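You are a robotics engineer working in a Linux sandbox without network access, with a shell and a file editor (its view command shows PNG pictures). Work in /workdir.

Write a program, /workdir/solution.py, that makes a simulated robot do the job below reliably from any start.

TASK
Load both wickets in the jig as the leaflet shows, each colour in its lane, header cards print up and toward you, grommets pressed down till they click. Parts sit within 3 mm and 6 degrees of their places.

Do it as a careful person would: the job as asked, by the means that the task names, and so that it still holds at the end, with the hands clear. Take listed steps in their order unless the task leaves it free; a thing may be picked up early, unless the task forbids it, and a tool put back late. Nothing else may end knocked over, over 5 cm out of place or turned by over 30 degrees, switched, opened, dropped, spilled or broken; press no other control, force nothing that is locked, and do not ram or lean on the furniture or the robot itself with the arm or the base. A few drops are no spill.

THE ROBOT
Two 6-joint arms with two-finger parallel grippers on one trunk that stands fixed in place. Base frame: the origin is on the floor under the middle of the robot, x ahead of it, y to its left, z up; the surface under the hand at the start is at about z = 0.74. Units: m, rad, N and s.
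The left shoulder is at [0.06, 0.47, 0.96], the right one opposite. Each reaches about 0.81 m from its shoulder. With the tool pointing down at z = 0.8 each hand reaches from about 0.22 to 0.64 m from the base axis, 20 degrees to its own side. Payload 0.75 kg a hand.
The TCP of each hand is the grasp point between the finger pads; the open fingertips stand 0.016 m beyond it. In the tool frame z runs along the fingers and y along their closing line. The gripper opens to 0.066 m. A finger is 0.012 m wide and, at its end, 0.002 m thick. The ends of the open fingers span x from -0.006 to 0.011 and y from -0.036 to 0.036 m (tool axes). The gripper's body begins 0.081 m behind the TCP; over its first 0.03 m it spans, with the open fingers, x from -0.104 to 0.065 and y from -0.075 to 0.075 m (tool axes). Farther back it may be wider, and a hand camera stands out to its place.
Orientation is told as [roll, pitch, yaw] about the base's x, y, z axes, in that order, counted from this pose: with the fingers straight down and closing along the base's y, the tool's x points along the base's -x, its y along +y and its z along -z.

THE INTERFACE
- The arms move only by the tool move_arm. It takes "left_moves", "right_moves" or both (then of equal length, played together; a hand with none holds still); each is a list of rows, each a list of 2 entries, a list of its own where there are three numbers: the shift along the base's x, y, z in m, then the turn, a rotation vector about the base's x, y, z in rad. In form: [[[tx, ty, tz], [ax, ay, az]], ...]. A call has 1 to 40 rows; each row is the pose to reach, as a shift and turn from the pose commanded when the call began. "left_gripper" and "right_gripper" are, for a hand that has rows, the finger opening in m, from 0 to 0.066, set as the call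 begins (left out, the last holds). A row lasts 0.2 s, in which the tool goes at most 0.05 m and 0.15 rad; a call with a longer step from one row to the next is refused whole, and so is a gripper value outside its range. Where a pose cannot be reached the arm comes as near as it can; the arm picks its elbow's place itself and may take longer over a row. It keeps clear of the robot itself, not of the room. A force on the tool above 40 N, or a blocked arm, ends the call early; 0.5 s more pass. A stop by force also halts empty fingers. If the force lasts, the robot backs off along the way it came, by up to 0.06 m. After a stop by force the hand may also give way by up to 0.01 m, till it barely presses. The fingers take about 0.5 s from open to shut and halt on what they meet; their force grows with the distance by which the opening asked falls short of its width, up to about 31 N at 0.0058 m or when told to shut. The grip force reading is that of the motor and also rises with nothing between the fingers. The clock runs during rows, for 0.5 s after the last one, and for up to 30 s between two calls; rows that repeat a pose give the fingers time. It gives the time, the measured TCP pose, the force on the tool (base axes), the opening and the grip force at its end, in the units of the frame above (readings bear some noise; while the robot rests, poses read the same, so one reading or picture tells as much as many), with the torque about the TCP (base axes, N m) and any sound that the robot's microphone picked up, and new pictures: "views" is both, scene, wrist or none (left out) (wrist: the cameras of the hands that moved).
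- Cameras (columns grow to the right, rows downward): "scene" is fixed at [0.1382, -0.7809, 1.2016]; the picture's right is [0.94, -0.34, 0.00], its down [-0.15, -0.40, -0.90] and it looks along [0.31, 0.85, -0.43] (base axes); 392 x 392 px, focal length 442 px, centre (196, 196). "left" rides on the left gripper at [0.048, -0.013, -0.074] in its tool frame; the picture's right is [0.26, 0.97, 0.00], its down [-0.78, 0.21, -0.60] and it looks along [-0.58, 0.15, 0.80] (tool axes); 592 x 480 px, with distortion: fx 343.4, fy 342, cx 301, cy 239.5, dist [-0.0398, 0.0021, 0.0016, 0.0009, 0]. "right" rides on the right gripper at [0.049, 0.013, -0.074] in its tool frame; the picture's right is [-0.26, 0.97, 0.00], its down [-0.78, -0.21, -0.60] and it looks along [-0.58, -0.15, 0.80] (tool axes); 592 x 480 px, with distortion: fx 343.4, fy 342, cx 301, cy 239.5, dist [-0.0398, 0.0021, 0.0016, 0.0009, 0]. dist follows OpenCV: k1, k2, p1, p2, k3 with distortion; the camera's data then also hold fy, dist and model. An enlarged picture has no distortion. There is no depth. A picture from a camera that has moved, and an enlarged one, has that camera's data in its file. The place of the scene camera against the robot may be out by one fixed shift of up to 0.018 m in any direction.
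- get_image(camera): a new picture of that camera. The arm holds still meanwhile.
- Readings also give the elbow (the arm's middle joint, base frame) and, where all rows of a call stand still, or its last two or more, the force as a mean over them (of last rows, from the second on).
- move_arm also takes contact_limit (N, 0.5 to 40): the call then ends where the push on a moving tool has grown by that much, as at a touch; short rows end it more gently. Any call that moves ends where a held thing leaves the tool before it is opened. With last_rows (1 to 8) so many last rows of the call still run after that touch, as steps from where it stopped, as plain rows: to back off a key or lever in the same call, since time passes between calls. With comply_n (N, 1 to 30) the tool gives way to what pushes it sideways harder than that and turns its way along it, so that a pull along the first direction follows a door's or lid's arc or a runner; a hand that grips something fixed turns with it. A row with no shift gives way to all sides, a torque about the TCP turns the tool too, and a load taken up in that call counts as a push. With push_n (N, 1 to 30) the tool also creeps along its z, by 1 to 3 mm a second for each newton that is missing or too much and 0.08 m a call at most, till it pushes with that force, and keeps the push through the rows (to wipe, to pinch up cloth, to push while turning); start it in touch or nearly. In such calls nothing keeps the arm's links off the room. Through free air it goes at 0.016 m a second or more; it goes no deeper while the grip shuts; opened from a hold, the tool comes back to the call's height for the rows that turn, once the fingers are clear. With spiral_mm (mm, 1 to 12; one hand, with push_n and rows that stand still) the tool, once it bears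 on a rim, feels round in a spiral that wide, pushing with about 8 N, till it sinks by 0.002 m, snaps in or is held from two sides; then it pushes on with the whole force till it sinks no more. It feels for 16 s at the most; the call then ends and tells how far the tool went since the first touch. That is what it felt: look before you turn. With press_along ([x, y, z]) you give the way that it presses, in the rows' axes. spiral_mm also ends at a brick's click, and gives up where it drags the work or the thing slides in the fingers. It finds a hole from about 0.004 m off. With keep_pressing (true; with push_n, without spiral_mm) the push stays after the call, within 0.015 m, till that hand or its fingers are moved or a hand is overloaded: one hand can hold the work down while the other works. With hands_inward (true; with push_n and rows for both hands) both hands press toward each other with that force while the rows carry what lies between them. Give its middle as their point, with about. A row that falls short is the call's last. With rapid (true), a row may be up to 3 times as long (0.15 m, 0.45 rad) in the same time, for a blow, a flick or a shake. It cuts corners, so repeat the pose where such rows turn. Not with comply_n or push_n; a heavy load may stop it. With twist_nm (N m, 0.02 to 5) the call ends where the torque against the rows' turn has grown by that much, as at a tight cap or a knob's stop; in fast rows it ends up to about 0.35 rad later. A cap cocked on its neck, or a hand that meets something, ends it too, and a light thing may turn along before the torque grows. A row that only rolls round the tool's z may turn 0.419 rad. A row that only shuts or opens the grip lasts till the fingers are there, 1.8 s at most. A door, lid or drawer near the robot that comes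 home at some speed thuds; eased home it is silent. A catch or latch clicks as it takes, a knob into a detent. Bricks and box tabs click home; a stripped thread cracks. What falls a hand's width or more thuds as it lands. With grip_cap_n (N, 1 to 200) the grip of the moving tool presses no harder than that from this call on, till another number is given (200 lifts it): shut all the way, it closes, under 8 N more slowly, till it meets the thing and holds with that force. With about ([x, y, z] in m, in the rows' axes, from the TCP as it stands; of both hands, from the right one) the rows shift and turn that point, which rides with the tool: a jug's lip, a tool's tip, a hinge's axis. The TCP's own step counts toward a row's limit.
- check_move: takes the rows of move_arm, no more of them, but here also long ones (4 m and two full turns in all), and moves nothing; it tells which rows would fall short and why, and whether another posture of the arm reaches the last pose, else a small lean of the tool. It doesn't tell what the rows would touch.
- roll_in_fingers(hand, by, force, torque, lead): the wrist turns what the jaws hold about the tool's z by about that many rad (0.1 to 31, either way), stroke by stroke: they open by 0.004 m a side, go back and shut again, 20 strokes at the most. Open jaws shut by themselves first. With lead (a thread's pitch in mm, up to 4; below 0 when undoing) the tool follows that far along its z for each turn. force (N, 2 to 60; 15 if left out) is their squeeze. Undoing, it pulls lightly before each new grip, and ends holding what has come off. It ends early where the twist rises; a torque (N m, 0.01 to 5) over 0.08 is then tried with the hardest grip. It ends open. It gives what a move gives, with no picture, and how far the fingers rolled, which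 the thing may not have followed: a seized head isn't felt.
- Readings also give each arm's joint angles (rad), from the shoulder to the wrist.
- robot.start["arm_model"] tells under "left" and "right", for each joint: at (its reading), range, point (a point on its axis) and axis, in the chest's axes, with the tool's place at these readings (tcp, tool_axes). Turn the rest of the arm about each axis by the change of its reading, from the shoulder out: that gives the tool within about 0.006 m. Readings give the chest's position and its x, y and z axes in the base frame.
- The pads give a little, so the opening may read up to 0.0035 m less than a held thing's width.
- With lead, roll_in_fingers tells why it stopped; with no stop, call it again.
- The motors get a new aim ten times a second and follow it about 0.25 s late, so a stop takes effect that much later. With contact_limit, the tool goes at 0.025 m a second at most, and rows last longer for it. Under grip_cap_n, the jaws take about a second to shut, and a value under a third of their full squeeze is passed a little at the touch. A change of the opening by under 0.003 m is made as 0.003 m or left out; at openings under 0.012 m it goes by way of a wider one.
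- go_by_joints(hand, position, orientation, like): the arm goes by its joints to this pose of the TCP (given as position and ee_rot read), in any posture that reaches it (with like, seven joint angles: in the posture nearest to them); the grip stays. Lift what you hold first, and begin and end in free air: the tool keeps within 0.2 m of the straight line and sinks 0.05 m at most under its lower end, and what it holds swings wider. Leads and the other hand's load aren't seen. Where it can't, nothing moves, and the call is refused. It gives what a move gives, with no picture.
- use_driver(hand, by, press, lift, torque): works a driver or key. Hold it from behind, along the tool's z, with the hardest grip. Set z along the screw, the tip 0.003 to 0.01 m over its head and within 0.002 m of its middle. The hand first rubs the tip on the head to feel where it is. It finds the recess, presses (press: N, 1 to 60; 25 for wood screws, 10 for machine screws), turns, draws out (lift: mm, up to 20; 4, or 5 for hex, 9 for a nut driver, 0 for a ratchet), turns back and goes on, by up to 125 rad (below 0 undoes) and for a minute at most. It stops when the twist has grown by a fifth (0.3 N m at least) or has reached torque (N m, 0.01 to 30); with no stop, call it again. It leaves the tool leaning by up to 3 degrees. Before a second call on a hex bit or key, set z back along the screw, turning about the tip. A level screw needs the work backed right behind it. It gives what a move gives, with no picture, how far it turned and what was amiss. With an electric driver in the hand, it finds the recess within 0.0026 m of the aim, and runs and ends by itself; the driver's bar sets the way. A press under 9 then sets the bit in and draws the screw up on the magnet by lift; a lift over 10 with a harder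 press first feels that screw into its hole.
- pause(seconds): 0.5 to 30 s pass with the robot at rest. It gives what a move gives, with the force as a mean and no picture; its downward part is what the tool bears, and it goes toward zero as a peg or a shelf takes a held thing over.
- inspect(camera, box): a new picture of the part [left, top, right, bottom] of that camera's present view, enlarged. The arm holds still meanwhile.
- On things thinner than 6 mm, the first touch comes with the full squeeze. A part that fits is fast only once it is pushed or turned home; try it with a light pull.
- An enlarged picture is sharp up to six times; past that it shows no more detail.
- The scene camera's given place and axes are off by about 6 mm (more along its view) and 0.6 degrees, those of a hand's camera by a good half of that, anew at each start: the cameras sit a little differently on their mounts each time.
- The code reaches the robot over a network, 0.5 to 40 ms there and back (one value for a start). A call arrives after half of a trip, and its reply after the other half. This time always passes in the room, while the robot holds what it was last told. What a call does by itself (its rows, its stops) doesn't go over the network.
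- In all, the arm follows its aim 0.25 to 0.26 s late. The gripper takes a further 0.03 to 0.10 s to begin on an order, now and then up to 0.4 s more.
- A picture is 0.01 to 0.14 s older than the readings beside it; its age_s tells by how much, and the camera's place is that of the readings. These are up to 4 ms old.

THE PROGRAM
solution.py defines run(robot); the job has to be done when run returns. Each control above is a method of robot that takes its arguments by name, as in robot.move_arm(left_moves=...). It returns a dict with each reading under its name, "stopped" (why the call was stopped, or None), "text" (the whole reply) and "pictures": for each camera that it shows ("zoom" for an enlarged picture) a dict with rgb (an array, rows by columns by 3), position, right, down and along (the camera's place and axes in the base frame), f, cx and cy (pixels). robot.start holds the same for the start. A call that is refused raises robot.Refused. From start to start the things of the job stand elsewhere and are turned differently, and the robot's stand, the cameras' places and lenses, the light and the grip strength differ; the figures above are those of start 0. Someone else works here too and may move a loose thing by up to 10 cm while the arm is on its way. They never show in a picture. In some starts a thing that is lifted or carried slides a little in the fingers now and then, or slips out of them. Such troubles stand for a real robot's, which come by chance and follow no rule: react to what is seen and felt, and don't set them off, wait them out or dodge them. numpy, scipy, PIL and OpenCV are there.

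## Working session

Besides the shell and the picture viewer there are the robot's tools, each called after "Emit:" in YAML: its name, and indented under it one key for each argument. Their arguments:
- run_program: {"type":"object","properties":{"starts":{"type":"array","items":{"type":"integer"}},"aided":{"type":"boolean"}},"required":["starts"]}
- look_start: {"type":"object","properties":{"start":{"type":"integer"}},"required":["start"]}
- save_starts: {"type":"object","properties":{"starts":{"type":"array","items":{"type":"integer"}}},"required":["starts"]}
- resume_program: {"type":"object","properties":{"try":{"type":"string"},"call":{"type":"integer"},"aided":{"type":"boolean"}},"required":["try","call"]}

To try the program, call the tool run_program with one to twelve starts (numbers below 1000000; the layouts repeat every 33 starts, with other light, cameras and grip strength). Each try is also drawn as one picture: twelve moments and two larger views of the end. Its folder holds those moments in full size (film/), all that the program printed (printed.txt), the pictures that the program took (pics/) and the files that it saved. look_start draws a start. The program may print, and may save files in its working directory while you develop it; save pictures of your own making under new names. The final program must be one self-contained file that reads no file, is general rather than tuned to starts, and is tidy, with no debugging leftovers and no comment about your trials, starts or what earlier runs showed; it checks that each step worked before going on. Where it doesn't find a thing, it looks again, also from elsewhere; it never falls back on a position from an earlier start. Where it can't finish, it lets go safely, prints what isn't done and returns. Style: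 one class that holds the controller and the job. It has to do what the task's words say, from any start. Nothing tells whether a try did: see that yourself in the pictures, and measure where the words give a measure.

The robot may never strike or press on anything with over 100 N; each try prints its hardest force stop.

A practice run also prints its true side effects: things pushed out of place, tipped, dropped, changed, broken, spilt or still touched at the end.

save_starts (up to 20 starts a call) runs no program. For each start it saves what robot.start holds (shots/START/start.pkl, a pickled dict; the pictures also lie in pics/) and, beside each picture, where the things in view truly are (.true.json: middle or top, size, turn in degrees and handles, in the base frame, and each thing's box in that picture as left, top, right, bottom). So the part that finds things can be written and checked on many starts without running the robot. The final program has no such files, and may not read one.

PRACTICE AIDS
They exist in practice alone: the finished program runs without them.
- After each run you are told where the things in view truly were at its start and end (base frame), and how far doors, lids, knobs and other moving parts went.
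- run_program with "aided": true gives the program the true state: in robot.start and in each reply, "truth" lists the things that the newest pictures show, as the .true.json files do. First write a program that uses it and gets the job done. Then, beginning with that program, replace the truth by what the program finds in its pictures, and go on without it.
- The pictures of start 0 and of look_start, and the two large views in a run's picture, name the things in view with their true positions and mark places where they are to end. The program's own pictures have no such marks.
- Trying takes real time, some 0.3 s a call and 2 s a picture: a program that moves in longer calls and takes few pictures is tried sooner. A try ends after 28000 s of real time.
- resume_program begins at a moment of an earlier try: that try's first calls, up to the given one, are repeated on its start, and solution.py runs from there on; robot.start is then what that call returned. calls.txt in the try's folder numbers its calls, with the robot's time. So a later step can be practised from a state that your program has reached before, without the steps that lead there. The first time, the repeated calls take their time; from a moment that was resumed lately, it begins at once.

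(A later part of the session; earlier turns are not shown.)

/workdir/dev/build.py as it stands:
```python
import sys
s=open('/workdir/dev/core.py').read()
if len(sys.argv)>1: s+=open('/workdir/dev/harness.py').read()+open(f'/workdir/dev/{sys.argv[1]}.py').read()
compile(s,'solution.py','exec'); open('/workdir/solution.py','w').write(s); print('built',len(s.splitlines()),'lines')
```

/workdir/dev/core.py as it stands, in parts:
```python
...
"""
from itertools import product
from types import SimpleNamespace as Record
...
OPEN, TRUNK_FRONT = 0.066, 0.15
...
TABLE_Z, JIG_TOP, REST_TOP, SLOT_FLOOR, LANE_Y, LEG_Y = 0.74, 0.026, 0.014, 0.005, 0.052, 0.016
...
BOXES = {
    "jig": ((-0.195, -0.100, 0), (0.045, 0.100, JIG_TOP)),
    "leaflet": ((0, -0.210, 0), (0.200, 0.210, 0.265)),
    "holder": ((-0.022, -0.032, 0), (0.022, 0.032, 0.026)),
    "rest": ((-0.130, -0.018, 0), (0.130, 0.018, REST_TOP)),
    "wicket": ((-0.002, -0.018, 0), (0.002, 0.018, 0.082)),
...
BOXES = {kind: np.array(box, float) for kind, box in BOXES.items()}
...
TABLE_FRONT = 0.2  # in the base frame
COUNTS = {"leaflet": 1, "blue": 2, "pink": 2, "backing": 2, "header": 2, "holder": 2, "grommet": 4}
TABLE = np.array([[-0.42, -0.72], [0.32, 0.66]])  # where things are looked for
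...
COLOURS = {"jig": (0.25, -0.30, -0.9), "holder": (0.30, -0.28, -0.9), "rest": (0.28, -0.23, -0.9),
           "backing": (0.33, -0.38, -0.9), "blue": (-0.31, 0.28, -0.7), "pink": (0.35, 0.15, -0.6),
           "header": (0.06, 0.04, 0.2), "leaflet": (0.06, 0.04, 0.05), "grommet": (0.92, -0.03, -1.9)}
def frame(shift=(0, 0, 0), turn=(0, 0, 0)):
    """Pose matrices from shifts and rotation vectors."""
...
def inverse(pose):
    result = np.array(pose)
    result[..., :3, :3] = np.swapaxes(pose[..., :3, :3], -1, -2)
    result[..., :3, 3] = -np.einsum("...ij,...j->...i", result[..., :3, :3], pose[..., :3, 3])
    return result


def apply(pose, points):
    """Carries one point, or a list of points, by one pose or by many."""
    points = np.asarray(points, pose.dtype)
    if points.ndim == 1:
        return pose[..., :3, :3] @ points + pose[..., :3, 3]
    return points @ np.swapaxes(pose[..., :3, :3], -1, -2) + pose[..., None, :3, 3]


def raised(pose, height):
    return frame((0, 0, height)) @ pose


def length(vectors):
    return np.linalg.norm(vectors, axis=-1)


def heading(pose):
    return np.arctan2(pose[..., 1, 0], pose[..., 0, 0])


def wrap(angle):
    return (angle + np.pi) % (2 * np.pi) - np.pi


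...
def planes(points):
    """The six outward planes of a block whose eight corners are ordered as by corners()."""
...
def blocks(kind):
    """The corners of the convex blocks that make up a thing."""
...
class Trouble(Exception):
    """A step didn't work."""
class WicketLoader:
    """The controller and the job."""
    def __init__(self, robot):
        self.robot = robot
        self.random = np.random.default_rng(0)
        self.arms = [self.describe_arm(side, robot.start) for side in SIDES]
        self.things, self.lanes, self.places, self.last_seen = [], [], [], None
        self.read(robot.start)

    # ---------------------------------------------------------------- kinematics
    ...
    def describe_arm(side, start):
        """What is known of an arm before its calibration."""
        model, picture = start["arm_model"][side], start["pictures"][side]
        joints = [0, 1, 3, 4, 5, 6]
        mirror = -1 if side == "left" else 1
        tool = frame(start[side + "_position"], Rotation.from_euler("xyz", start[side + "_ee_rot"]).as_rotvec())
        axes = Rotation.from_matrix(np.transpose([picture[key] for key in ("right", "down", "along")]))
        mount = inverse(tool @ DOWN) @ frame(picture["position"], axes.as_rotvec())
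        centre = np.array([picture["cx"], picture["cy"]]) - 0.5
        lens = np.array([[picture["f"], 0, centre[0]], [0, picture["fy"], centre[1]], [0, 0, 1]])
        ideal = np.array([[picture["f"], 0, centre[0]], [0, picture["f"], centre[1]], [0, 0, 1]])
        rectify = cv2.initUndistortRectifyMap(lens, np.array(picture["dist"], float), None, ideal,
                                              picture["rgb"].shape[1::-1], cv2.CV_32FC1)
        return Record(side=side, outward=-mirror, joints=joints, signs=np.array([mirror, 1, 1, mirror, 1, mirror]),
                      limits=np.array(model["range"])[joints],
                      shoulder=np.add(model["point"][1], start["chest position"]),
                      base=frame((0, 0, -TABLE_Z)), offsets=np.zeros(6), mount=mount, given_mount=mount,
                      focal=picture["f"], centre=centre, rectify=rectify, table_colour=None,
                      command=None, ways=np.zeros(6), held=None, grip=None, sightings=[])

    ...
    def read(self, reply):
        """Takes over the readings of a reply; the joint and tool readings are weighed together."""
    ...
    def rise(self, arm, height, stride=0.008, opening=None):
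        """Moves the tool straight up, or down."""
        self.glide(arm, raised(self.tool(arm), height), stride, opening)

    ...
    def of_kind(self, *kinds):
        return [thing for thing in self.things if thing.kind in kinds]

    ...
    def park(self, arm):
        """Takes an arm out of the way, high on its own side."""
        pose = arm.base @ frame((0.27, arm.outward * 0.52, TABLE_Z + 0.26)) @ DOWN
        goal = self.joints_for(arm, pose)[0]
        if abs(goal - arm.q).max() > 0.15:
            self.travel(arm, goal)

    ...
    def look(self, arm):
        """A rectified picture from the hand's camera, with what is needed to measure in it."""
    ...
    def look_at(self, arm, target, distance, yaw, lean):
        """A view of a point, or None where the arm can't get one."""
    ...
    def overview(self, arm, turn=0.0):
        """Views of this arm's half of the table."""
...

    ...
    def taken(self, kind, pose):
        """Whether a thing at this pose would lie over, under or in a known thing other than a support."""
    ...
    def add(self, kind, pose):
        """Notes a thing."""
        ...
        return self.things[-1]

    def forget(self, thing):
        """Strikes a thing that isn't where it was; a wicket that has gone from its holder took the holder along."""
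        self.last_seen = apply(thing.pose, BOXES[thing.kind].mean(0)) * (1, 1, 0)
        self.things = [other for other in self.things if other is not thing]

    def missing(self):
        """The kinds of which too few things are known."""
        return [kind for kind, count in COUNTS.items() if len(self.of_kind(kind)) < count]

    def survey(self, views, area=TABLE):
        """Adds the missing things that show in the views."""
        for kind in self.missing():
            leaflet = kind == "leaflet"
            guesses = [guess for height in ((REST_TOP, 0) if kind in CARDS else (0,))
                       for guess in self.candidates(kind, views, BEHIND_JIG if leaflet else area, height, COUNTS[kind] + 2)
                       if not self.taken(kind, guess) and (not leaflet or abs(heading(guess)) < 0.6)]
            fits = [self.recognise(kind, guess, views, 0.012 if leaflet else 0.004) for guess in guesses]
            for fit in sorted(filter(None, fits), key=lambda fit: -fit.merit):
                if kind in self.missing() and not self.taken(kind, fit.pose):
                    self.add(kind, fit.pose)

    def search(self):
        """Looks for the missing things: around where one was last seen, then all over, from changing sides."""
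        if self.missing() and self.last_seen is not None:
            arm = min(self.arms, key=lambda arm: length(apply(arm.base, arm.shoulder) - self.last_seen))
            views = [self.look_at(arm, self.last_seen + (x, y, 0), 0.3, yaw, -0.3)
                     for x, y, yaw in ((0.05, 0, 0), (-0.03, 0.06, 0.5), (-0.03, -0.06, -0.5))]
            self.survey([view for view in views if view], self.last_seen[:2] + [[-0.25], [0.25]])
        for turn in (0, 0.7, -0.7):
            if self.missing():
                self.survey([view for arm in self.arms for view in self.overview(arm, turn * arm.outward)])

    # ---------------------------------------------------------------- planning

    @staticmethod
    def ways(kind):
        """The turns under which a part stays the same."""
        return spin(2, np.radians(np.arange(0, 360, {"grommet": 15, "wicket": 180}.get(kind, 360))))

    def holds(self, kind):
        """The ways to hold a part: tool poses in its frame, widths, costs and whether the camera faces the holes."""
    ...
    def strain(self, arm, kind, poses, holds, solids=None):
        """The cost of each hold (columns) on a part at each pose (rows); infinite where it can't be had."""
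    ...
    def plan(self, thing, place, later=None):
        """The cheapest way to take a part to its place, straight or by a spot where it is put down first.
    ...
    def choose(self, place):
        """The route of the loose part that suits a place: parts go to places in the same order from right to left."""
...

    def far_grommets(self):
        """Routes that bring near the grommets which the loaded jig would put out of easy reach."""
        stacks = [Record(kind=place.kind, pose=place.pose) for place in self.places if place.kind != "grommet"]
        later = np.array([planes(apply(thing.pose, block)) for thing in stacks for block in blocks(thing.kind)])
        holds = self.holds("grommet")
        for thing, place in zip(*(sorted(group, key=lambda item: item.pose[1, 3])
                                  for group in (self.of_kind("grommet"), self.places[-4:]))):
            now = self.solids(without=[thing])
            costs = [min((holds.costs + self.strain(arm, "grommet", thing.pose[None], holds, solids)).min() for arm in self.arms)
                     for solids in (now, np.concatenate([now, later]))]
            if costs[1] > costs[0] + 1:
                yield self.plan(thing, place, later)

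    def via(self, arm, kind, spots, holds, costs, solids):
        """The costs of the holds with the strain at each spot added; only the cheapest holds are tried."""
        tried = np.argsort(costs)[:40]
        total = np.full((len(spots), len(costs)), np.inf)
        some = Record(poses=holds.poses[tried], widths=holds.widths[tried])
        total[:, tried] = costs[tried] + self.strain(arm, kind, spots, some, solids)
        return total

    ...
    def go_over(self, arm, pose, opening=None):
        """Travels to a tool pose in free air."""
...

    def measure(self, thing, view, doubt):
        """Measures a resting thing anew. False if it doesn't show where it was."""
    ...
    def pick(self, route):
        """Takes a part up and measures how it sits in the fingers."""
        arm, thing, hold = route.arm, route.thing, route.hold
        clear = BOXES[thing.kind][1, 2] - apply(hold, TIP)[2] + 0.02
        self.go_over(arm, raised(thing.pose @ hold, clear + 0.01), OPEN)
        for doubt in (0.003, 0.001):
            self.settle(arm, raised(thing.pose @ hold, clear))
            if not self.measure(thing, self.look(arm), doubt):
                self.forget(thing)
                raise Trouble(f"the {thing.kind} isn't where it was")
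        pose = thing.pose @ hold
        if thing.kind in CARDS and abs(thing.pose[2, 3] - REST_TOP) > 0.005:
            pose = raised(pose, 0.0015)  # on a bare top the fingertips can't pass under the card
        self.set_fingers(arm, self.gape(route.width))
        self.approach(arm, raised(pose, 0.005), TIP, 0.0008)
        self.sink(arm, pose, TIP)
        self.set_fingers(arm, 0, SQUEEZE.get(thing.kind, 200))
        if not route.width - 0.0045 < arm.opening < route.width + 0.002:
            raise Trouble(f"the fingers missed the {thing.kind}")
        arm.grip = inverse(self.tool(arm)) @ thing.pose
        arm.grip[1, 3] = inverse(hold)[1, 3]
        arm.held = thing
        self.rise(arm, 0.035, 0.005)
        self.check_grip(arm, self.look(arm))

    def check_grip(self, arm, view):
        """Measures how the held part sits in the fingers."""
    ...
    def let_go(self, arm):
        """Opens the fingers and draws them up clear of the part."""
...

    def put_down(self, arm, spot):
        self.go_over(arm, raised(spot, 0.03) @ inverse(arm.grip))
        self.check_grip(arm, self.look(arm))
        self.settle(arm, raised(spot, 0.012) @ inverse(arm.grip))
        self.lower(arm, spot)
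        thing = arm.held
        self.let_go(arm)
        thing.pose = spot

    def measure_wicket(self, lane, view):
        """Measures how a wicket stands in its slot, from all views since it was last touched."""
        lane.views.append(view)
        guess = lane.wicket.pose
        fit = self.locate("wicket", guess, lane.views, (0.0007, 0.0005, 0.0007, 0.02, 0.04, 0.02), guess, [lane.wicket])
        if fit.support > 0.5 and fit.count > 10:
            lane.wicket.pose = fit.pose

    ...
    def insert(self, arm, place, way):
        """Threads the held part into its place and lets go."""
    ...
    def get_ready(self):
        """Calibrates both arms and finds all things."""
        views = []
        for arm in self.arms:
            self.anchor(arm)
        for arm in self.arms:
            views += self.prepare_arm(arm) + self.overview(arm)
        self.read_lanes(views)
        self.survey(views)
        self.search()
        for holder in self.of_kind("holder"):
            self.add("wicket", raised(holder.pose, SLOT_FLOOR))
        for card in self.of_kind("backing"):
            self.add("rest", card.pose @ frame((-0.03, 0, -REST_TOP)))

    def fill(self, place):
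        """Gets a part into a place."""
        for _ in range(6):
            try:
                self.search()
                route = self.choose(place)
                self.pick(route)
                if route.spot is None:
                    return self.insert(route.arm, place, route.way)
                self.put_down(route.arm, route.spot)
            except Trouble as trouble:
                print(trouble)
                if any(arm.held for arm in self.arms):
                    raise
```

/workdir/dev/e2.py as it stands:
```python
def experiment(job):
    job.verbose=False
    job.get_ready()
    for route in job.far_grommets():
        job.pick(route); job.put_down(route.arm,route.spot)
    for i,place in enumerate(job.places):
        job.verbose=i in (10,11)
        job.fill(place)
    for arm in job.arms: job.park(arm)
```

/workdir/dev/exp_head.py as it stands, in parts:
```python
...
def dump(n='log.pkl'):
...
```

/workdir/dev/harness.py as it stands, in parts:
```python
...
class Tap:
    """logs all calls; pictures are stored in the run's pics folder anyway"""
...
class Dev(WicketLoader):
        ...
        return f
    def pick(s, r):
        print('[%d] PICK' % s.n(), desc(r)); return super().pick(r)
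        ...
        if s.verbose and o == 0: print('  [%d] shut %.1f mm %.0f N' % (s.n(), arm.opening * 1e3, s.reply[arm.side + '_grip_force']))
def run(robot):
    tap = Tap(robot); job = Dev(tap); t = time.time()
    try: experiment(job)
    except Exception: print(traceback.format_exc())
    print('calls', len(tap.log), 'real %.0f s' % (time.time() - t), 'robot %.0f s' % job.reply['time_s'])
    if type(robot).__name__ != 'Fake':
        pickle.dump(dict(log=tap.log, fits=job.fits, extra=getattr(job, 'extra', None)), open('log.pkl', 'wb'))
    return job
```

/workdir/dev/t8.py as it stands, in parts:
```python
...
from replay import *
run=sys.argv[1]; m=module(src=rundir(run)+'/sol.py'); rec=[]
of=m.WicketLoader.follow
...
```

```bash
cd /workdir; python - <<'E'
s=open('dev/core.py').read()
def rep(a,b):
    global s
    assert s.count(a)==1,(s.count(a),a)
    s=s.replace(a,b)
def cut(a,b,new):
    global s
    i=s.index(a); j=s.index(b,i) if b else len(s)
    s=s[:i]+new+s[j:]
rep('"holder": 2, "grommet": 4}','"holder": 2, "grommet": 4, "wicket": 2}')
rep('''        self.read(robot.start)
''','''        self.sweeps = [0.7, -0.7, 0, 1.4, -0.35, 0.35, -1.2, 1.0]  # the hand's yaws in searches of the whole table
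        self.read(robot.start)
''')
rep("held=None, grip=None, sightings=[])","held=None, grip=None, width=0.0, sightings=[])")
cut('    def forget(self','    def missing(','''    def forget(self, thing):
        """Strikes a thing that isn't where it was; a wicket may have gone together with its holder."""
        self.last_seen = apply(thing.pose, BOXES[thing.kind].mean(0)) * (1, 1, 0)
        gone = [thing] + [holder for holder in self.of_kind("holder")
                          if thing.kind == "wicket" and length(holder.pose[:3, 3] - thing.pose[:3, 3]) < 0.01]
        self.things = [other for other in self.things if not any(other is item for item in gone)]

''')
rep('''        for kind in self.missing():
            leaflet = kind == "leaflet"
''','''        for kind in filter(COLOURS.get, self.missing()):
            leaflet = kind == "leaflet"
''')
rep('''                    self.add(kind, fit.pose)

    def search(self):''','''                    self.add(kind, fit.pose)
        for holder in self.of_kind("holder"):
            guess = raised(holder.pose, SLOT_FLOOR)
            if "wicket" in self.missing() and not self.taken("wicket", guess):
                wicket = self.add("wicket", guess)
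                middle, yaw = apply(guess, (0, 0, 0.04)), wrap(2 * heading(guess)) / 2
                view = self.look_at(self.nearest_arm(middle), middle, 0.22, yaw, -0.2)
                if not (view and self.measure(wicket, view, 0.002)):
                    self.things.pop()

    def nearest_arm(self, point):
        return min(self.arms, key=lambda arm: length(apply(arm.base, arm.shoulder) - point))

    def search(self):''')
cut('            arm = min(self.arms, key=lambda arm: length(apply(arm.base, arm.shoulder) - self.last_seen))','    # ---------------------------------------------------------------- planning','''            arm = self.nearest_arm(self.last_seen)
            views = [self.look_at(arm, self.last_seen + (x, y, 0), 0.3, yaw, -0.3)
                     for x, y, yaw in ((0.05, 0, 0), (-0.03, 0.06, 0.5), (-0.03, -0.06, -0.5))]
            self.survey([view for view in views if view], self.last_seen[:2] + [[-0.25], [0.25]])
        self.last_seen = None
        while self.missing() and self.sweeps:
            yaw = self.sweeps.pop(0)
            self.survey([view for arm in self.arms for view in self.overview(arm, yaw * arm.outward)])

''')
cut('    def far_grommets(self):','    def via(','''    def far_grommet(self):
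        """A route that brings near a grommet which the loaded jig would put out of easy reach, or None."""
        later = np.array([planes(apply(place.pose, block)) for place in self.places[:-4] for block in blocks(place.kind)])
        holds = self.holds("grommet")
        for thing, place in zip(*(sorted(group, key=lambda item: item.pose[1, 3])
                                  for group in (self.of_kind("grommet"), self.places[-4:]))):
            now = self.solids(without=[thing])
            costs = [min((holds.costs + self.strain(arm, "grommet", thing.pose[None], holds, solids)).min() for arm in self.arms)
                     for solids in (now, np.concatenate([now, later]))]
            if costs[1] > costs[0] + 1:
                route = self.plan(thing, place, later)
                if route.cost < np.inf:
                    return route
        return None

''')
rep('''            raise Trouble(f"the fingers missed the {thing.kind}")''','''            self.forget(thing)
            raise Trouble(f"the fingers missed the {thing.kind}")''')
rep('''        arm.held = thing
''','''        arm.held, arm.width = thing, arm.opening
''')
rep('''        self.go_over(arm, raised(spot, 0.03) @ inverse(arm.grip))
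        self.check_grip(arm, self.look(arm))
''','''        """Puts the held part down at a free spot."""
        self.go_over(arm, raised(spot, 0.03) @ inverse(arm.grip))
        with suppress(Trouble):
            self.check_grip(arm, self.look(arm))
''')
rep('from itertools import product','from contextlib import suppress\nfrom itertools import product')
rep('''    def measure_wicket(self''','''    def set_aside(self, arm):
        """Puts the held part down wherever it can be taken up afresh."""
        kind, solids = arm.held.kind, self.solids(without=[arm.held])
        spots, cramped = self.spots(kind, solids)
        hold = Record(poses=inverse(arm.grip)[None], widths=np.array([arm.opening]))
        costs = self.strain(arm, kind, spots, hold, solids)[:, 0] + cramped
        self.rise(arm, max(0.1 - arm.held.pose[2, 3], 0))
        self.put_down(arm, spots[costs.argmin()])

    def measure_wicket(self''')
cut('        self.search()\n        for holder in self.of_kind("holder"):',None,'''        self.search()
        for card in self.of_kind("backing"):
            self.add("rest", card.pose @ frame((-0.03, 0, -REST_TOP)))

    def recover(self):
        """Frees the hands after a trouble, and looks for what has gone astray."""
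        for arm in self.arms:
            if arm.held and arm.opening < arm.width / 2:
                self.forget(arm.held)
                arm.held = None
            if arm.held:
                self.set_aside(arm)
            elif arm.opening < OPEN - 0.003:
                self.let_go(arm)
        self.search()

    def persist(self, step, *arguments):
        """Repeats a step till it tells that it is done."""
        for _ in range(10):
            try:
                self.recover()
                if step(*arguments):
                    return
            except Trouble as trouble:
                print("Trouble:", trouble)
        raise Trouble("too many troubles")

    def fetch_grommet(self):
        """Brings one far grommet near. True when there is none."""
        route = self.far_grommet()
        if route:
            self.pick(route)
            self.put_down(route.arm, route.spot)
        return not route

    def fill(self, place):
        """Takes a part to a place, or to a spot on the way there. True when it is in."""
        route = self.choose(place)
        self.pick(route)
        if route.spot is None:
            self.insert(route.arm, place, route.way)
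        else:
            self.put_down(route.arm, route.spot)
        return bool(place.thing)

    def run(self):
        """Does the whole job."""
        try:
            self.get_ready()
            self.persist(self.fetch_grommet)
            for place in self.places:
                self.persist(self.fill, place)
        except Trouble as trouble:
            print("Giving up:", trouble)
        for arm in self.arms:
            self.park(arm)


def run(robot):
    WicketLoader(robot).run()
''')
open('dev/core.py','w').write(s)
h=open('dev/harness.py').read()
i=h.index('def run(robot):')
h=h[:i]+'''_print = print; LINES = []
def print(*a): LINES.append(' '.join(map(str, a)))
def run(robot):
    tap = Tap(robot); job = Dev(tap); t = time.time(); LINES.clear()
    try: experiment(job)
    except Exception: print(traceback.format_exc()); _print(LINES[-1][-600:])
    finally:
        if type(robot).__name__ == 'Fake': _print('\\n'.join(LINES))
    _print('real %.0f s' % (time.time() - t), [x for x in LINES if x.startswith(('Trouble', 'Giving'))][:6])
    if type(robot).__name__ != 'Fake':
        open('dev.txt', 'w').write('\\n'.join(LINES) + '\\n')
        pickle.dump(dict(log=tap.log, fits=job.fits, extra=getattr(job, 'extra', None)), open('log.pkl', 'wb'))
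    return job
'''
h=h.replace('''    def pick(s, r):''','''    def fill(s, place):
        s.verbose = place.kind in VERBOSE
        return super().fill(place)
    def pick(s, r):''')
open('dev/harness.py','w').write(h)
open('dev/e2.py','w').write('''VERBOSE = ('grommet',)
def experiment(job):
    job.verbose = False
    job.run()
    job.robot.get_image(camera='scene')
''')
E
sed -i "s#rundir(run)+'/sol.py'#rundir(run)+'/solution.py'#" dev/t8.py
python dev/build.py e2
```

```text
built 1447 lines
```

Emit:
run_program:
  starts: [16]
  aided: true

```text
start 16: the program ran to its end; ended at 887 s after 522 calls; force stops 0; side effects: none; picture: runs/025_start16/film.png
truly, at the start (base frame, m): wire wicket middle [0.484, 0.156, 0.786], turned -61.0 degrees; backing card middle [0.524, 0.347, 0.756], turned -92.0 degrees; blue bag wad middle [0.371, 0.202, 0.747], turned -12.0 degrees; blue bag wad middle [0.549, 0.459, 0.747], turned 102.0 degrees; header card middle [0.676, 0.342, 0.756], turned -92.0 degrees; wire wicket middle [0.634, -0.117, 0.786], turned -115.0 degrees; backing card middle [0.386, -0.351, 0.756], turned -88.0 degrees; pink bag wad middle [0.35, -0.169, 0.747], turned -99.0 degrees; pink bag wad middle [0.399, -0.268, 0.747], turned -92.0 degrees; header card middle [0.538, -0.346, 0.756], turned -88.0 degrees; rubber grommet middle [0.626, -0.022, 0.746], turned 160.0 degrees; rubber grommet middle [0.645, 0.118, 0.746], turned -171.0 degrees; rubber grommet middle [0.6, -0.295, 0.746], turned -13.0 degrees; rubber grommet middle [0.431, -0.435, 0.746], turned -143.0 degrees; wire holder middle [0.484, 0.156, 0.753], turned -61.0 degrees; card rest middle [0.433, -0.349, 0.747], turned -88.0 degrees
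truly, at the end (base frame, m): wire wicket middle [0.53, 0.052, 0.786], turned -91.0 degrees; backing card middle [0.484, 0.147, 0.768], turned -86.0 degrees; blue bag wad middle [0.371, 0.202, 0.747], turned -12.0 degrees; blue bag wad middle [0.549, 0.459, 0.747], turned 102.0 degrees; header card middle [0.676, 0.342, 0.756], turned -92.0 degrees; wire wicket middle [0.53, -0.052, 0.786], turned -90.0 degrees; backing card middle [0.452, 0.053, 0.768], turned -90.0 degrees; pink bag wad middle [0.35, -0.169, 0.747], turned -99.0 degrees; pink bag wad middle [0.399, -0.268, 0.747], turned -92.0 degrees; header card middle [0.538, -0.346, 0.756], turned -88.0 degrees; rubber grommet middle [0.645, 0.118, 0.746], turned -171.0 degrees; rubber grommet middle [0.431, -0.435, 0.746], turned -143.0 degrees; card rest middle [0.433, -0.349, 0.747], turned -88.0 degrees; card rest middle [0.571, 0.346, 0.747], turned -92.0 degrees
real 411 s ['Trouble: the left arm was stopped: stopped in row 16 (left hand): the held thing left the tool; the commanded pose is now the measured one', "Trouble: the backing isn't where it was", 'Trouble: no backing can be reached', 'Trouble: no backing can be reached', 'Trouble: no backing can be reached', 'Trouble: no backing can be reached']
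```

```bash
cd /workdir; cut -c1-170 runs/025_start16/dev.txt | head -40
```

```text
[76] PICK grom r c11.2 y30 l40 at(0,0,5) VIA(-274,17,0,83)
[106] PICK wick l c1.8 y-0 l25 at(0,0,50)
  [141] thread x18 (0.3 0.5 -5.3)
[149] PICK wick r c3.4 y60 l25 at(0,-16,50)
  [195] thread x21 (-0.6 -0.8 -8.5)
[203] PICK back l c1.0 y-0 l10 at(-77,0,-1)
  [222] STOPPED stopped in row 16 (left hand): the held thing left the tool; the commanded pose is now the measured one
Trouble: the left arm was stopped: stopped in row 16 (left hand): the held thing left the tool; the commanded pose is now the measured one
[233] PICK back l c1.0 y-0 l10 at(-77,0,-1)
Trouble: the backing isn't where it was
[449] PICK back r c5.7 y-0 l-15 at(-77,0,-1) VIA(-92,-77,26,-84)
[470] PICK back l c1.6 y-0 l15 at(-77,0,-1)
  [510] thread x18 (-1.2 1.1 -8.4)
Trouble: no backing can be reached
Trouble: no backing can be reached
Trouble: no backing can be reached
Trouble: no backing can be reached
Trouble: no backing can be reached
Trouble: no backing can be reached
Trouble: no backing can be reached
Trouble: no backing can be reached
Trouble: no backing can be reached
Trouble: no backing can be reached
Giving up: too many troubles
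  [522] TEXT ['taken']
```

View /workdir/runs/025_start16/film.png

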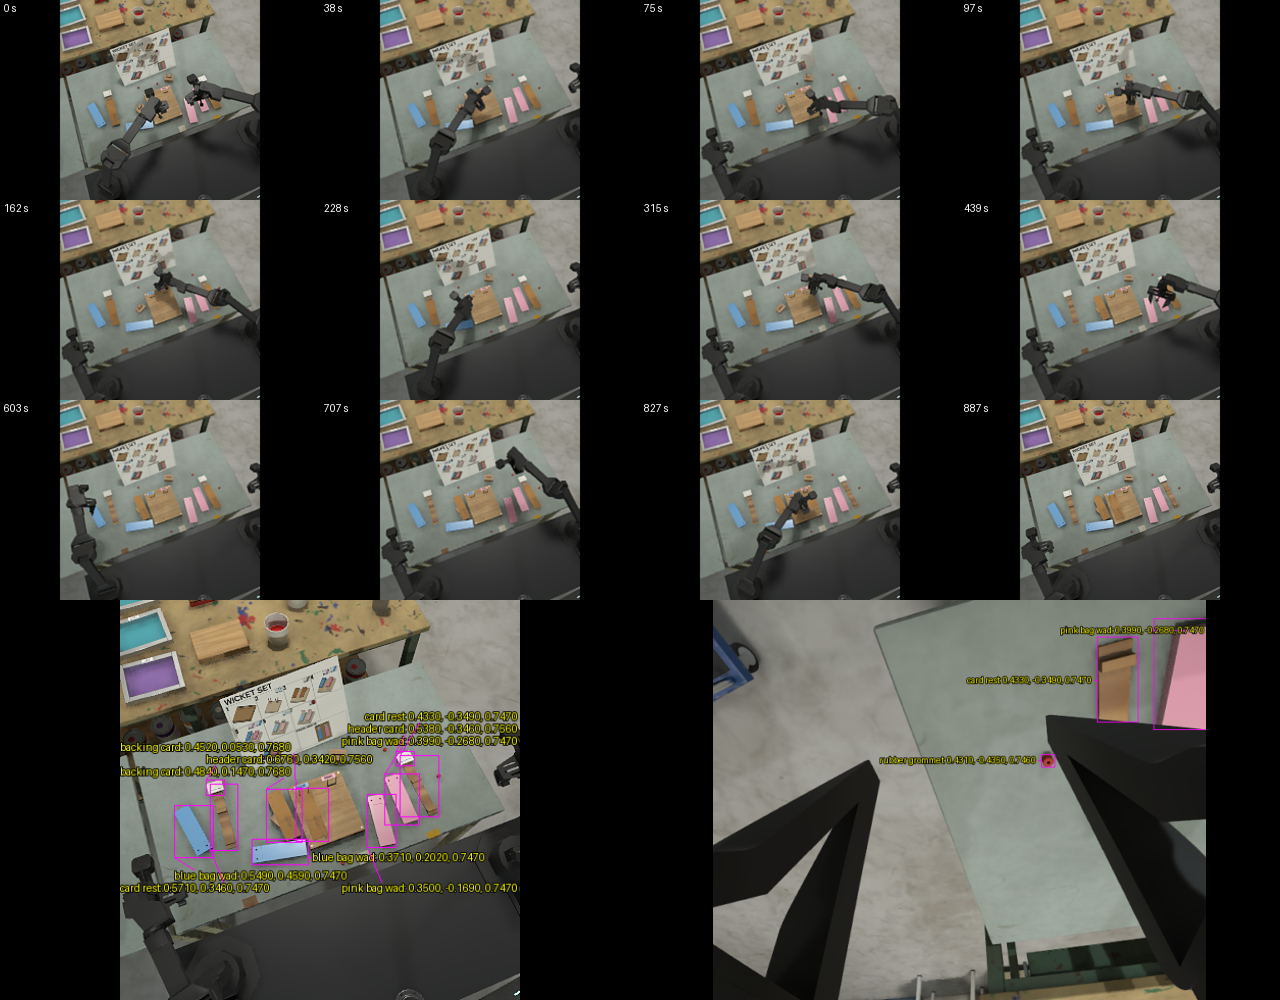

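Emit:
run_program:
  starts: [0,1,2,3]
  aided: true

```text
start 0: the program ran to its end; ended at 1113 s after 761 calls; force stops 0; side effects: none; picture: runs/026_start0/film.png
truly, at the start (base frame, m): wire wicket middle [0.467, 0.214, 0.786], turned -106.0 degrees; backing card middle [0.345, 0.386, 0.756], turned -107.0 degrees; blue bag wad middle [0.319, 0.13, 0.747], turned -88.0 degrees; blue bag wad middle [0.308, 0.257, 0.747], turned -81.0 degrees; header card middle [0.49, 0.341, 0.756], turned -107.0 degrees; wire wicket middle [0.487, -0.211, 0.786], turned -81.0 degrees; backing card middle [0.368, -0.337, 0.756], turned -86.0 degrees; pink bag wad middle [0.329, -0.143, 0.747], turned -98.0 degrees; pink bag wad middle [0.322, -0.247, 0.747], turned -83.0 degrees; header card middle [0.52, -0.326, 0.756], turned -86.0 degrees; rubber grommet middle [0.522, 0.185, 0.746], turned -3.0 degrees; rubber grommet middle [0.652, -0.222, 0.746], turned -171.0 degrees; rubber grommet middle [0.498, -0.15, 0.746], turned 122.0 degrees; wire holder middle [0.487, -0.211, 0.753], turned -81.0 degrees; card rest middle [0.415, -0.334, 0.747], turned -86.0 degrees; wire holder middle [0.467, 0.214, 0.753], turned -106.0 degrees
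truly, at the end (base frame, m): wire wicket middle [0.482, 0.053, 0.787], turned -90.0 degrees; backing card middle [0.404, 0.053, 0.768], turned -90.0 degrees; blue bag wad middle [0.405, 0.054, 0.791], turned -90.0 degrees; blue bag wad middle [0.405, 0.053, 0.777], turned -90.0 degrees; header card middle [0.478, 0.054, 0.8], turned -90.0 degrees; wire wicket middle [0.479, -0.052, 0.786], turned -90.0 degrees; backing card middle [0.402, -0.053, 0.768], turned -90.0 degrees; pink bag wad middle [0.401, -0.051, 0.791], turned -91.0 degrees; pink bag wad middle [0.401, -0.053, 0.777], turned -90.0 degrees; header card middle [0.472, -0.053, 0.8], turned -90.0 degrees; rubber grommet middle [0.472, 0.051, 0.808], turned -39.0 degrees; rubber grommet middle [0.467, 0.08, 0.808], turned 154.0 degrees; card rest middle [0.389, 0.372, 0.747], turned -107.0 degrees; card rest middle [0.415, -0.334, 0.747], turned -86.0 degrees; folded teal t-shirt middle [0.347, 0.86, 0.771], turned -89.0 degrees; folded teal t-shirt middle [0.35, 0.864, 0.75], turned -91.0 degrees
real 595 s []

start 1: the program ran to its end; ended at 650 s after 431 calls; force stops 0; side effects: none; picture: runs/026_start1/film.png
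truly, at the start (base frame, m): wire wicket middle [0.534, 0.247, 0.786], turned -72.0 degrees; backing card middle [0.369, 0.451, 0.756], turned -94.0 degrees; blue bag wad middle [0.372, 0.236, 0.747], turned -87.0 degrees; blue bag wad middle [0.337, 0.36, 0.747], turned -86.0 degrees; header card middle [0.521, 0.44, 0.756], turned -94.0 degrees; wire wicket middle [0.553, -0.055, 0.786], turned -70.0 degrees; backing card middle [0.318, -0.259, 0.756], turned -117.0 degrees; pink bag wad middle [0.309, -0.048, 0.747], turned -91.0 degrees; pink bag wad middle [0.298, -0.13, 0.747], turned -90.0 degrees; header card middle [0.453, -0.328, 0.756], turned -117.0 degrees; rubber grommet middle [0.599, 0.387, 0.746], turned -29.0 degrees; rubber grommet middle [0.347, 0.516, 0.746], turned -39.0 degrees; rubber grommet middle [0.496, -0.045, 0.746], turned -155.0 degrees; wire holder middle [0.534, 0.247, 0.753], turned -72.0 degrees; card rest middle [0.36, -0.28, 0.747], turned -117.0 degrees; wire holder middle [0.553, -0.055, 0.753], turned -70.0 degrees
truly, at the end (base frame, m): wire wicket middle [0.48, 0.152, 0.786], turned -91.0 degrees; backing card middle [0.402, 0.152, 0.768], turned -90.0 degrees; blue bag wad middle [0.372, 0.236, 0.747], turned -87.0 degrees; blue bag wad middle [0.403, 0.153, 0.777], turned -90.0 degrees; header card middle [0.521, 0.44, 0.756], turned -94.0 degrees; wire wicket middle [0.48, 0.048, 0.786], turned -90.0 degrees; pink bag wad middle [0.402, 0.048, 0.777], turned -90.0 degrees; pink bag wad middle [0.298, -0.13, 0.747], turned -90.0 degrees; header card middle [0.453, -0.328, 0.756], turned -117.0 degrees; card rest middle [0.416, 0.447, 0.747], turned -94.0 degrees; card rest middle [0.36, -0.28, 0.747], turned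 -117.0 degrees
real 330 s ['Trouble: no blue can be reached', 'Trouble: no blue can be reached', 'Trouble: no blue can be reached', 'Trouble: no blue can be reached', 'Trouble: no blue can be reached', 'Trouble: no blue can be reached']

start 2: the program ran to its end; ended at 1666 s after 1158 calls; force stops 2, the hardest at 43 N; side effects: none; picture: runs/026_start2/film.png
truly, at the start (base frame, m): wire wicket middle [0.487, 0.237, 0.786], turned -90.0 degrees; backing card middle [0.342, 0.458, 0.756], turned -87.0 degrees; blue bag wad middle [0.585, 0.117, 0.747], turned 178.0 degrees; blue bag wad middle [0.282, 0.279, 0.747], turned -68.0 degrees; header card middle [0.494, 0.467, 0.756], turned -87.0 degrees; backing card middle [0.323, -0.245, 0.756], turned -81.0 degrees; pink bag wad middle [0.343, -0.061, 0.747], turned -81.0 degrees; pink bag wad middle [0.328, -0.15, 0.747], turned -91.0 degrees; header card middle [0.473, -0.221, 0.756], turned -81.0 degrees; rubber grommet middle [0.609, 0.344, 0.746], turned 58.0 degrees; rubber grommet middle [0.658, -0.13, 0.746], turned -102.0 degrees; rubber grommet middle [0.565, -0.159, 0.746], turned 129.0 degrees; card rest middle [0.37, -0.237, 0.747], turned -81.0 degrees; wire holder middle [0.487, 0.237, 0.753], turned -90.0 degrees; wire holder middle [0.493, -0.043, 0.753], turned -104.0 degrees; card rest middle [0.389, 0.461, 0.747], turned -87.0 degrees
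truly, at the end (base frame, m): blue bag wad middle [0.405, 0.157, 0.791], turned -92.0 degrees; blue bag wad middle [0.404, 0.153, 0.777], turned -90.0 degrees; header card middle [0.477, 0.155, 0.8], turned -91.0 degrees; wire wicket middle [0.482, 0.049, 0.787], turned -90.0 degrees; backing card middle [0.404, 0.05, 0.768], turned -90.0 degrees; pink bag wad middle [0.404, 0.048, 0.777], turned -89.0 degrees; pink bag wad middle [0.405, 0.049, 0.791], turned -90.0 degrees; header card middle [0.477, 0.05, 0.8], turned -90.0 degrees; rubber grommet middle [0.473, 0.046, 0.808], turned -151.0 degrees; card rest middle [0.389, 0.461, 0.747], turned -87.0 degrees; card rest middle [0.369, -0.237, 0.747], turned -81.0 degrees; wire holder middle [0.485, 0.238, 0.753], turned -90.0 degrees
real 894 s ['Trouble: the right arm was stopped: stopped in row 10 (right hand): the held thing left the tool; the commanded pose is now the measured one', "Trouble: the header isn't where it was", "Trouble: the header isn't where it was", "Trouble: the header isn't where it was", "Trouble: the header isn't where it was", "Trouble: the header isn't where it was"]

start 3: the program ran to its end; ended at 658 s after 400 calls; force stops 0; side effects: none; picture: runs/026_start3/film.png
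truly, at the start (base frame, m): wire wicket middle [0.503, 0.382, 0.786], turned -121.0 degrees; backing card middle [0.33, 0.531, 0.756], turned -76.0 degrees; blue bag wad middle [0.356, 0.308, 0.747], turned -91.0 degrees; blue bag wad middle [0.349, 0.386, 0.747], turned -87.0 degrees; header card middle [0.477, 0.567, 0.756], turned -76.0 degrees; wire wicket middle [0.553, -0.007, 0.786], turned -79.0 degrees; backing card middle [0.418, -0.251, 0.756], turned -72.0 degrees; pink bag wad middle [0.31, -0.008, 0.747], turned -88.0 degrees; pink bag wad middle [0.369, -0.105, 0.747], turned -85.0 degrees; header card middle [0.563, -0.204, 0.756], turned -72.0 degrees; rubber grommet middle [0.585, 0.22, 0.746], turned 131.0 degrees; rubber grommet middle [0.571, 0.334, 0.746], turned 93.0 degrees; rubber grommet middle [0.256, 0.056, 0.746], turned 33.0 degrees; rubber grommet middle [0.577, 0.079, 0.746], turned 29.0 degrees; wire holder middle [0.503, 0.382, 0.753], turned -121.0 degrees; wire holder middle [0.553, -0.007, 0.753], turned -79.0 degrees
truly, at the end (base frame, m): wire wicket middle [0.48, 0.202, 0.786], turned -90.0 degrees; backing card middle [0.402, 0.202, 0.768], turned -90.0 degrees; blue bag wad middle [0.356, 0.308, 0.747], turned -91.0 degrees; blue bag wad middle [0.349, 0.386, 0.747], turned -87.0 degrees; header card middle [0.477, 0.567, 0.756], turned -76.0 degrees; backing card middle [0.239, -0.185, 0.742], turned -174.0 degrees; pink bag wad middle [0.31, -0.008, 0.747], turned -88.0 degrees; pink bag wad middle [0.369, -0.105, 0.747], turned -85.0 degrees; header card middle [0.563, -0.204, 0.756], turned -72.0 degrees; rubber grommet middle [0.585, 0.22, 0.746], turned 131.0 degrees; rubber grommet middle [0.571, 0.334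, 0.746], turned 93.0 degrees; card rest middle [0.375, 0.542, 0.747], turned -76.0 degrees; wire holder middle [0.501, 0.382, 0.753], turned -121.0 degrees; card rest middle [0.463, -0.237, 0.747], turned -72.0 degrees
real 320 s ['Trouble: the fingers missed the backing', 'Trouble: the fingers missed the backing', 'Trouble: the right arm stays off its aim', 'Trouble: the right arm was stopped: stopped in row 13 (right hand): the held thing left the tool; the commanded pose is now the measured one', 'Trouble: the left arm stays off its aim', 'Trouble: the left arm stays off its aim']
```

```bash
cd /workdir; awk '/PICK grom/{c++} c>=1' runs/026_start0/dev.txt | cut -c1-130 | head -75; grep -h thread runs/026_start0/dev.txt | cut -c1-60 | tr '\n' ' '
```

```text
[527] PICK grom l c0.8 y-15 l10 at(0,0,5)
  [532] #144 measure grom s0.70 n60 c0.9 (0.5 0.1 -0.6|0.0 -0.0 -0.0)
  [533] #145 measure grom s0.72 n60 c0.9 (0.2 -0.0 -0.2|-0.0 -0.0 -0.0)
  [542] approach x8 (0.6 -0.5 0.2)
  [543] sink (-0.1 0.3 2.3)
  [544] sink (-0.0 -0.1 0.0)
  [545] shut 10.8 mm 31 N
  [547] #146 check_gri grom s0.50 n26 c0.3 (2.0 0.1 -0.5|-0.5 -1.6 -0.0)
  [547] #147 check_gri grom s0.77 n26 c0.4 (4.7 0.0 -5.2|0.1 2.1 -0.1)
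  [550] #148 check_gri grom s0.73 n26 c0.7 (0.3 0.0 -0.5|0.1 0.6 0.0)
  [550] #149 check_gri grom s0.77 n26 c0.7 (0.7 -0.0 -1.0|0.2 1.1 0.1)
  [550] #150 measure_w wick s0.90 n113 c1.0 (0.1 0.1 -0.4|-0.1 0.2 -0.2)
  [571] thread x20 (-3.5 1.4 -7.2)
  [572] #151 check_gri grom s0.81 n26 c0.8 (0.1 -0.0 -0.1|0.0 0.1 0.0)
  [573] press [ 1.8 67.1 79.3] [7.0, -7.7, -0.9] [  0. -34.   5.   1.  -8.  -1.]
  [574] press [ 1.7 67.5 78.7] [1.4, -2.5, 9.3] [-4.  5. -0. -2.  6.  0.]
  [575] press [ 1.1 67.7 78.2] [-1.5, 2.7, 10.5] [-3. 12.  0. -3.  8. -1.]
  [576] press [ 0.4 67.9 77.8] [0.3, -0.6, 14.1] [-3. 18.  8. -5.  6.  1.]
  [577] press [-8.9 75.3 54.2] [-0.1, 0.1, 2.8] [-3. -6. -1. -2.  3.  1.]
  [578] press [-8.3 74.1 53.7] [3.7, -2.8, 5.8] [ -4. -13.   7.   2.  -8.  -1.]
  [579] press [-8.1 74.  53.7] [3.8, -4.0, 6.3] [-4. -7. 10. -1. -2. -4.]
  [580] press [-8.8 74.3 53.5] [3.6, -2.4, 9.6] [-5.  1. 11. -0.  3. -3.]
  [581] press [-9.2 75.2 53.1] [4.3, -5.0, 14.1] [-6.  9. 13. -2.  7. -3.]
  [582] press [-10.5  76.7  52.8] [2.9, -1.9, 15.5] [-7. 19. 10. -2. 12. -2.]
  [583] press [-11.6  76.9  52.6] [2.9, -2.6, 19.8] [-7. 25. 15. -2. 11. -0.]
  [584] press [-12.6  77.6  52.2] [-2.5, 3.2, 21.6] [-9. 30. 23. -0.  6. -0.]
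  [585] press [-12.9  77.   53.3] [0.3, -0.1, 1.2] [ -0. -23.  -3.   4.  -5.  -2.]
  [590] #152 measure_w wick s0.93 n42 c1.0 (0.1 0.1 -0.1|0.2 -0.8 0.0)
  [590] #153 measure grom s0.13 n46 c0.0 (0.4 2.3 0.7|-0.0 -0.0 0.0)
[590] PICK grom l c1.0 y-30 l15 at(0,0,5)
  [593] #154 measure grom s0.73 n60 c0.9 (0.6 -0.3 -0.3|0.0 -0.0 0.0)
  [594] #155 measure grom s0.70 n60 c0.9 (0.0 -0.0 -0.2|0.0 -0.0 0.0)
  [601] approach x6 (0.5 0.6 -0.9)
  [602] sink (-0.9 0.4 0.8)
  [603] shut 10.5 mm 32 N
  [605] #156 check_gri grom s0.65 n26 c0.2 (1.2 -0.1 -0.6|-0.2 -0.1 0.0)
  [605] #157 check_gri grom s0.85 n27 c0.2 (2.9 -0.6 -3.6|2.0 5.0 0.2)
  [608] #158 check_gri grom s0.74 n27 c0.8 (0.4 -0.0 -0.3|0.1 0.3 0.0)
  [608] #159 check_gri grom s0.85 n27 c0.8 (0.7 -0.2 -0.7|0.1 0.6 0.1)
  [608] #160 measure_w wick s0.91 n90 c1.0 (0.0 -0.1 -0.3|-0.1 -0.3 -0.1)
  [623] thread x14 (-0.1 0.8 -5.3)
  [624] #161 check_gri grom s0.93 n27 c0.8 (0.1 -0.0 -0.0|-0.1 -0.1 0.0)
  [625] press [ 1.7 33.7 80. ] [-2.0, 1.9, 3.3] [-1. -7.  3.  2.  0. -2.]
  [626] press [ 1.2 34.3 79.5] [2.6, -3.3, 9.3] [-1.  1.  8.  5.  2. -2.]
  [627] press [-2.7 40.6 65.5] [0.4, 0.4, 1.8] [-1. -6.  1. -3.  3. -0.]
  [628] press [-4.  42.3 55.9] [-3.7, 4.5, 11.2] [-2.  6.  6. -2. -6.  1.]
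  [629] press [-4.  42.4 56.1] [0.0, -0.5, 3.5] [ -3. -16.   8.   2.  -2.  -4.]
  [630] press [-5.  43.5 55.9] [0.3, -0.9, 7.1] [-2. -7.  9.  1.  3. -4.]
  [631] press [-5.5 43.9 55.7] [5.7, -6.1, 9.7] [-2. -0. 13.  4.  7. -4.]
  [632] press [-6.3 44.6 55.6] [4.7, -5.1, 12.7] [-1.  8. 17.  4.  8. -2.]
  [633] press [-7.1 45.7 55.7] [2.1, -3.1, 14.2] [ 2. 15. 22.  5.  8. -2.]
  [634] press [-7.5 46.1 55.6] [3.6, -4.7, 18.3] [ 3. 23. 25.  4. 13.  3.]
  [635] press [-8.  46.6 55.4] [4.6, -5.1, 20.3] [ 1. 30. 30. 12. 16. -7.]
  [636] press [-8.3 46.8 55.2] [8.1, -8.9, 24.2] [ 2. 37. 34. 12. 22. -7.]
  [637] press [-8.4 46.9 55.9] [-4.0, 3.1, -0.4] [ -0. -23.  -6.   1.  -3.  -2.]
  [642] #162 measure_w wick s0.97 n32 c1.0 (0.2 0.1 0.3|-1.9 4.0 -0.2)
  [642] #163 measure grom s0.30 n54 c0.0 (1.0 -0.9 2.2|-0.0 0.0 -0.0)
[642] PICK grom r c1.0 y75 l15 at(0,0,5)
  [647] #164 measure grom s0.70 n60 c0.9 (0.3 -0.3 -1.0|0.0 0.0 -0.0)
  [648] #165 measure grom s0.72 n60 c0.9 (0.1 0.1 -0.2|0.0 0.0 0.0)
  [652] approach x3 (-0.3 0.1 1.2)
  [653] sink (-0.3 0.0 -0.1)
  [654] shut 10.5 mm 31 N
  [656] #166 check_gri grom s0.65 n23 c0.8 (0.8 1.4 -0.3|1.8 -0.4 -0.0)
  [656] #167 check_gri grom s0.70 n23 c0.8 (1.1 1.9 -0.6|3.4 -0.2 -0.0)
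  [660] #168 check_gri grom s0.78 n23 c0.2 (0.1 0.0 -0.0|0.2 -0.0 -0.0)
  [660] #169 measure_w wick s0.94 n114 c1.0 (-0.0 0.2 0.3|0.1 0.0 0.3)
  [686] thread x25 (1.0 4.5 -4.6)
  [687] #170 check_gri grom s0.70 n23 c0.2 (0.1 0.2 -0.3|-0.1 0.1 -0.0)
  [687] #171 check_gri grom s0.83 n24 c0.4 (1.1 1.8 -4.2|-7.9 2.8 -0.3)
  [688] press [  0.8 -35.1  81. ] [7.3, 7.4, 0.5] [  2. -30.   2.  -3. -10.   0.]
  [689] press [ -0.2 -34.7  80.3] [-0.7, -1.5, 8.2] [-0.  5.  0.  2.  5. -2.]
  [690] press [ -1.1 -34.9  80.2] [-1.3, -0.4, 9.9] [-5. 12.  5.  7.  2. -7.]
  [691] press [ -1.4 -35.   79.7] [4.6, 5.2, 15.1] [-3. 19. 12.  7.  9. -2.]
  [692] press [ -2.6 -35.6  78.4] [2.0, 2.8, 16.5] [-4. 26. 14.  7. 13. -4.]
  [117] thread x21 (-0.5 0.8 -5.2)   [158] thread x14 (-0.1 -0.7 -5.2)   [206] thread x21 (1.1 -0.1 -5.9)   [246] thread x12 (-0.6 -0.4 -6.4)   [289] thread x13 (-0.9 -0.1 -5.9)   [335] thread x17 (-0.8 -0.3 -6.9)   [381] thread x19 (-0.6 1.4 -5.0)   [422] thread x16 (-2.5 -2.3 -6.4)   [466] thread x14 (-1.2 0.8 -6.9)   [517] thread x18 (-1.1 -0.8 -5.5)   [571] thread x20 (-3.5 1.4 -7.2)   [623] thread x14 (-0.1 0.8 -5.3)   [686] thread x25 (1.0 4.5 -4.6)   [740] thread x12 (-0.9 0.0 -5.9) 
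```

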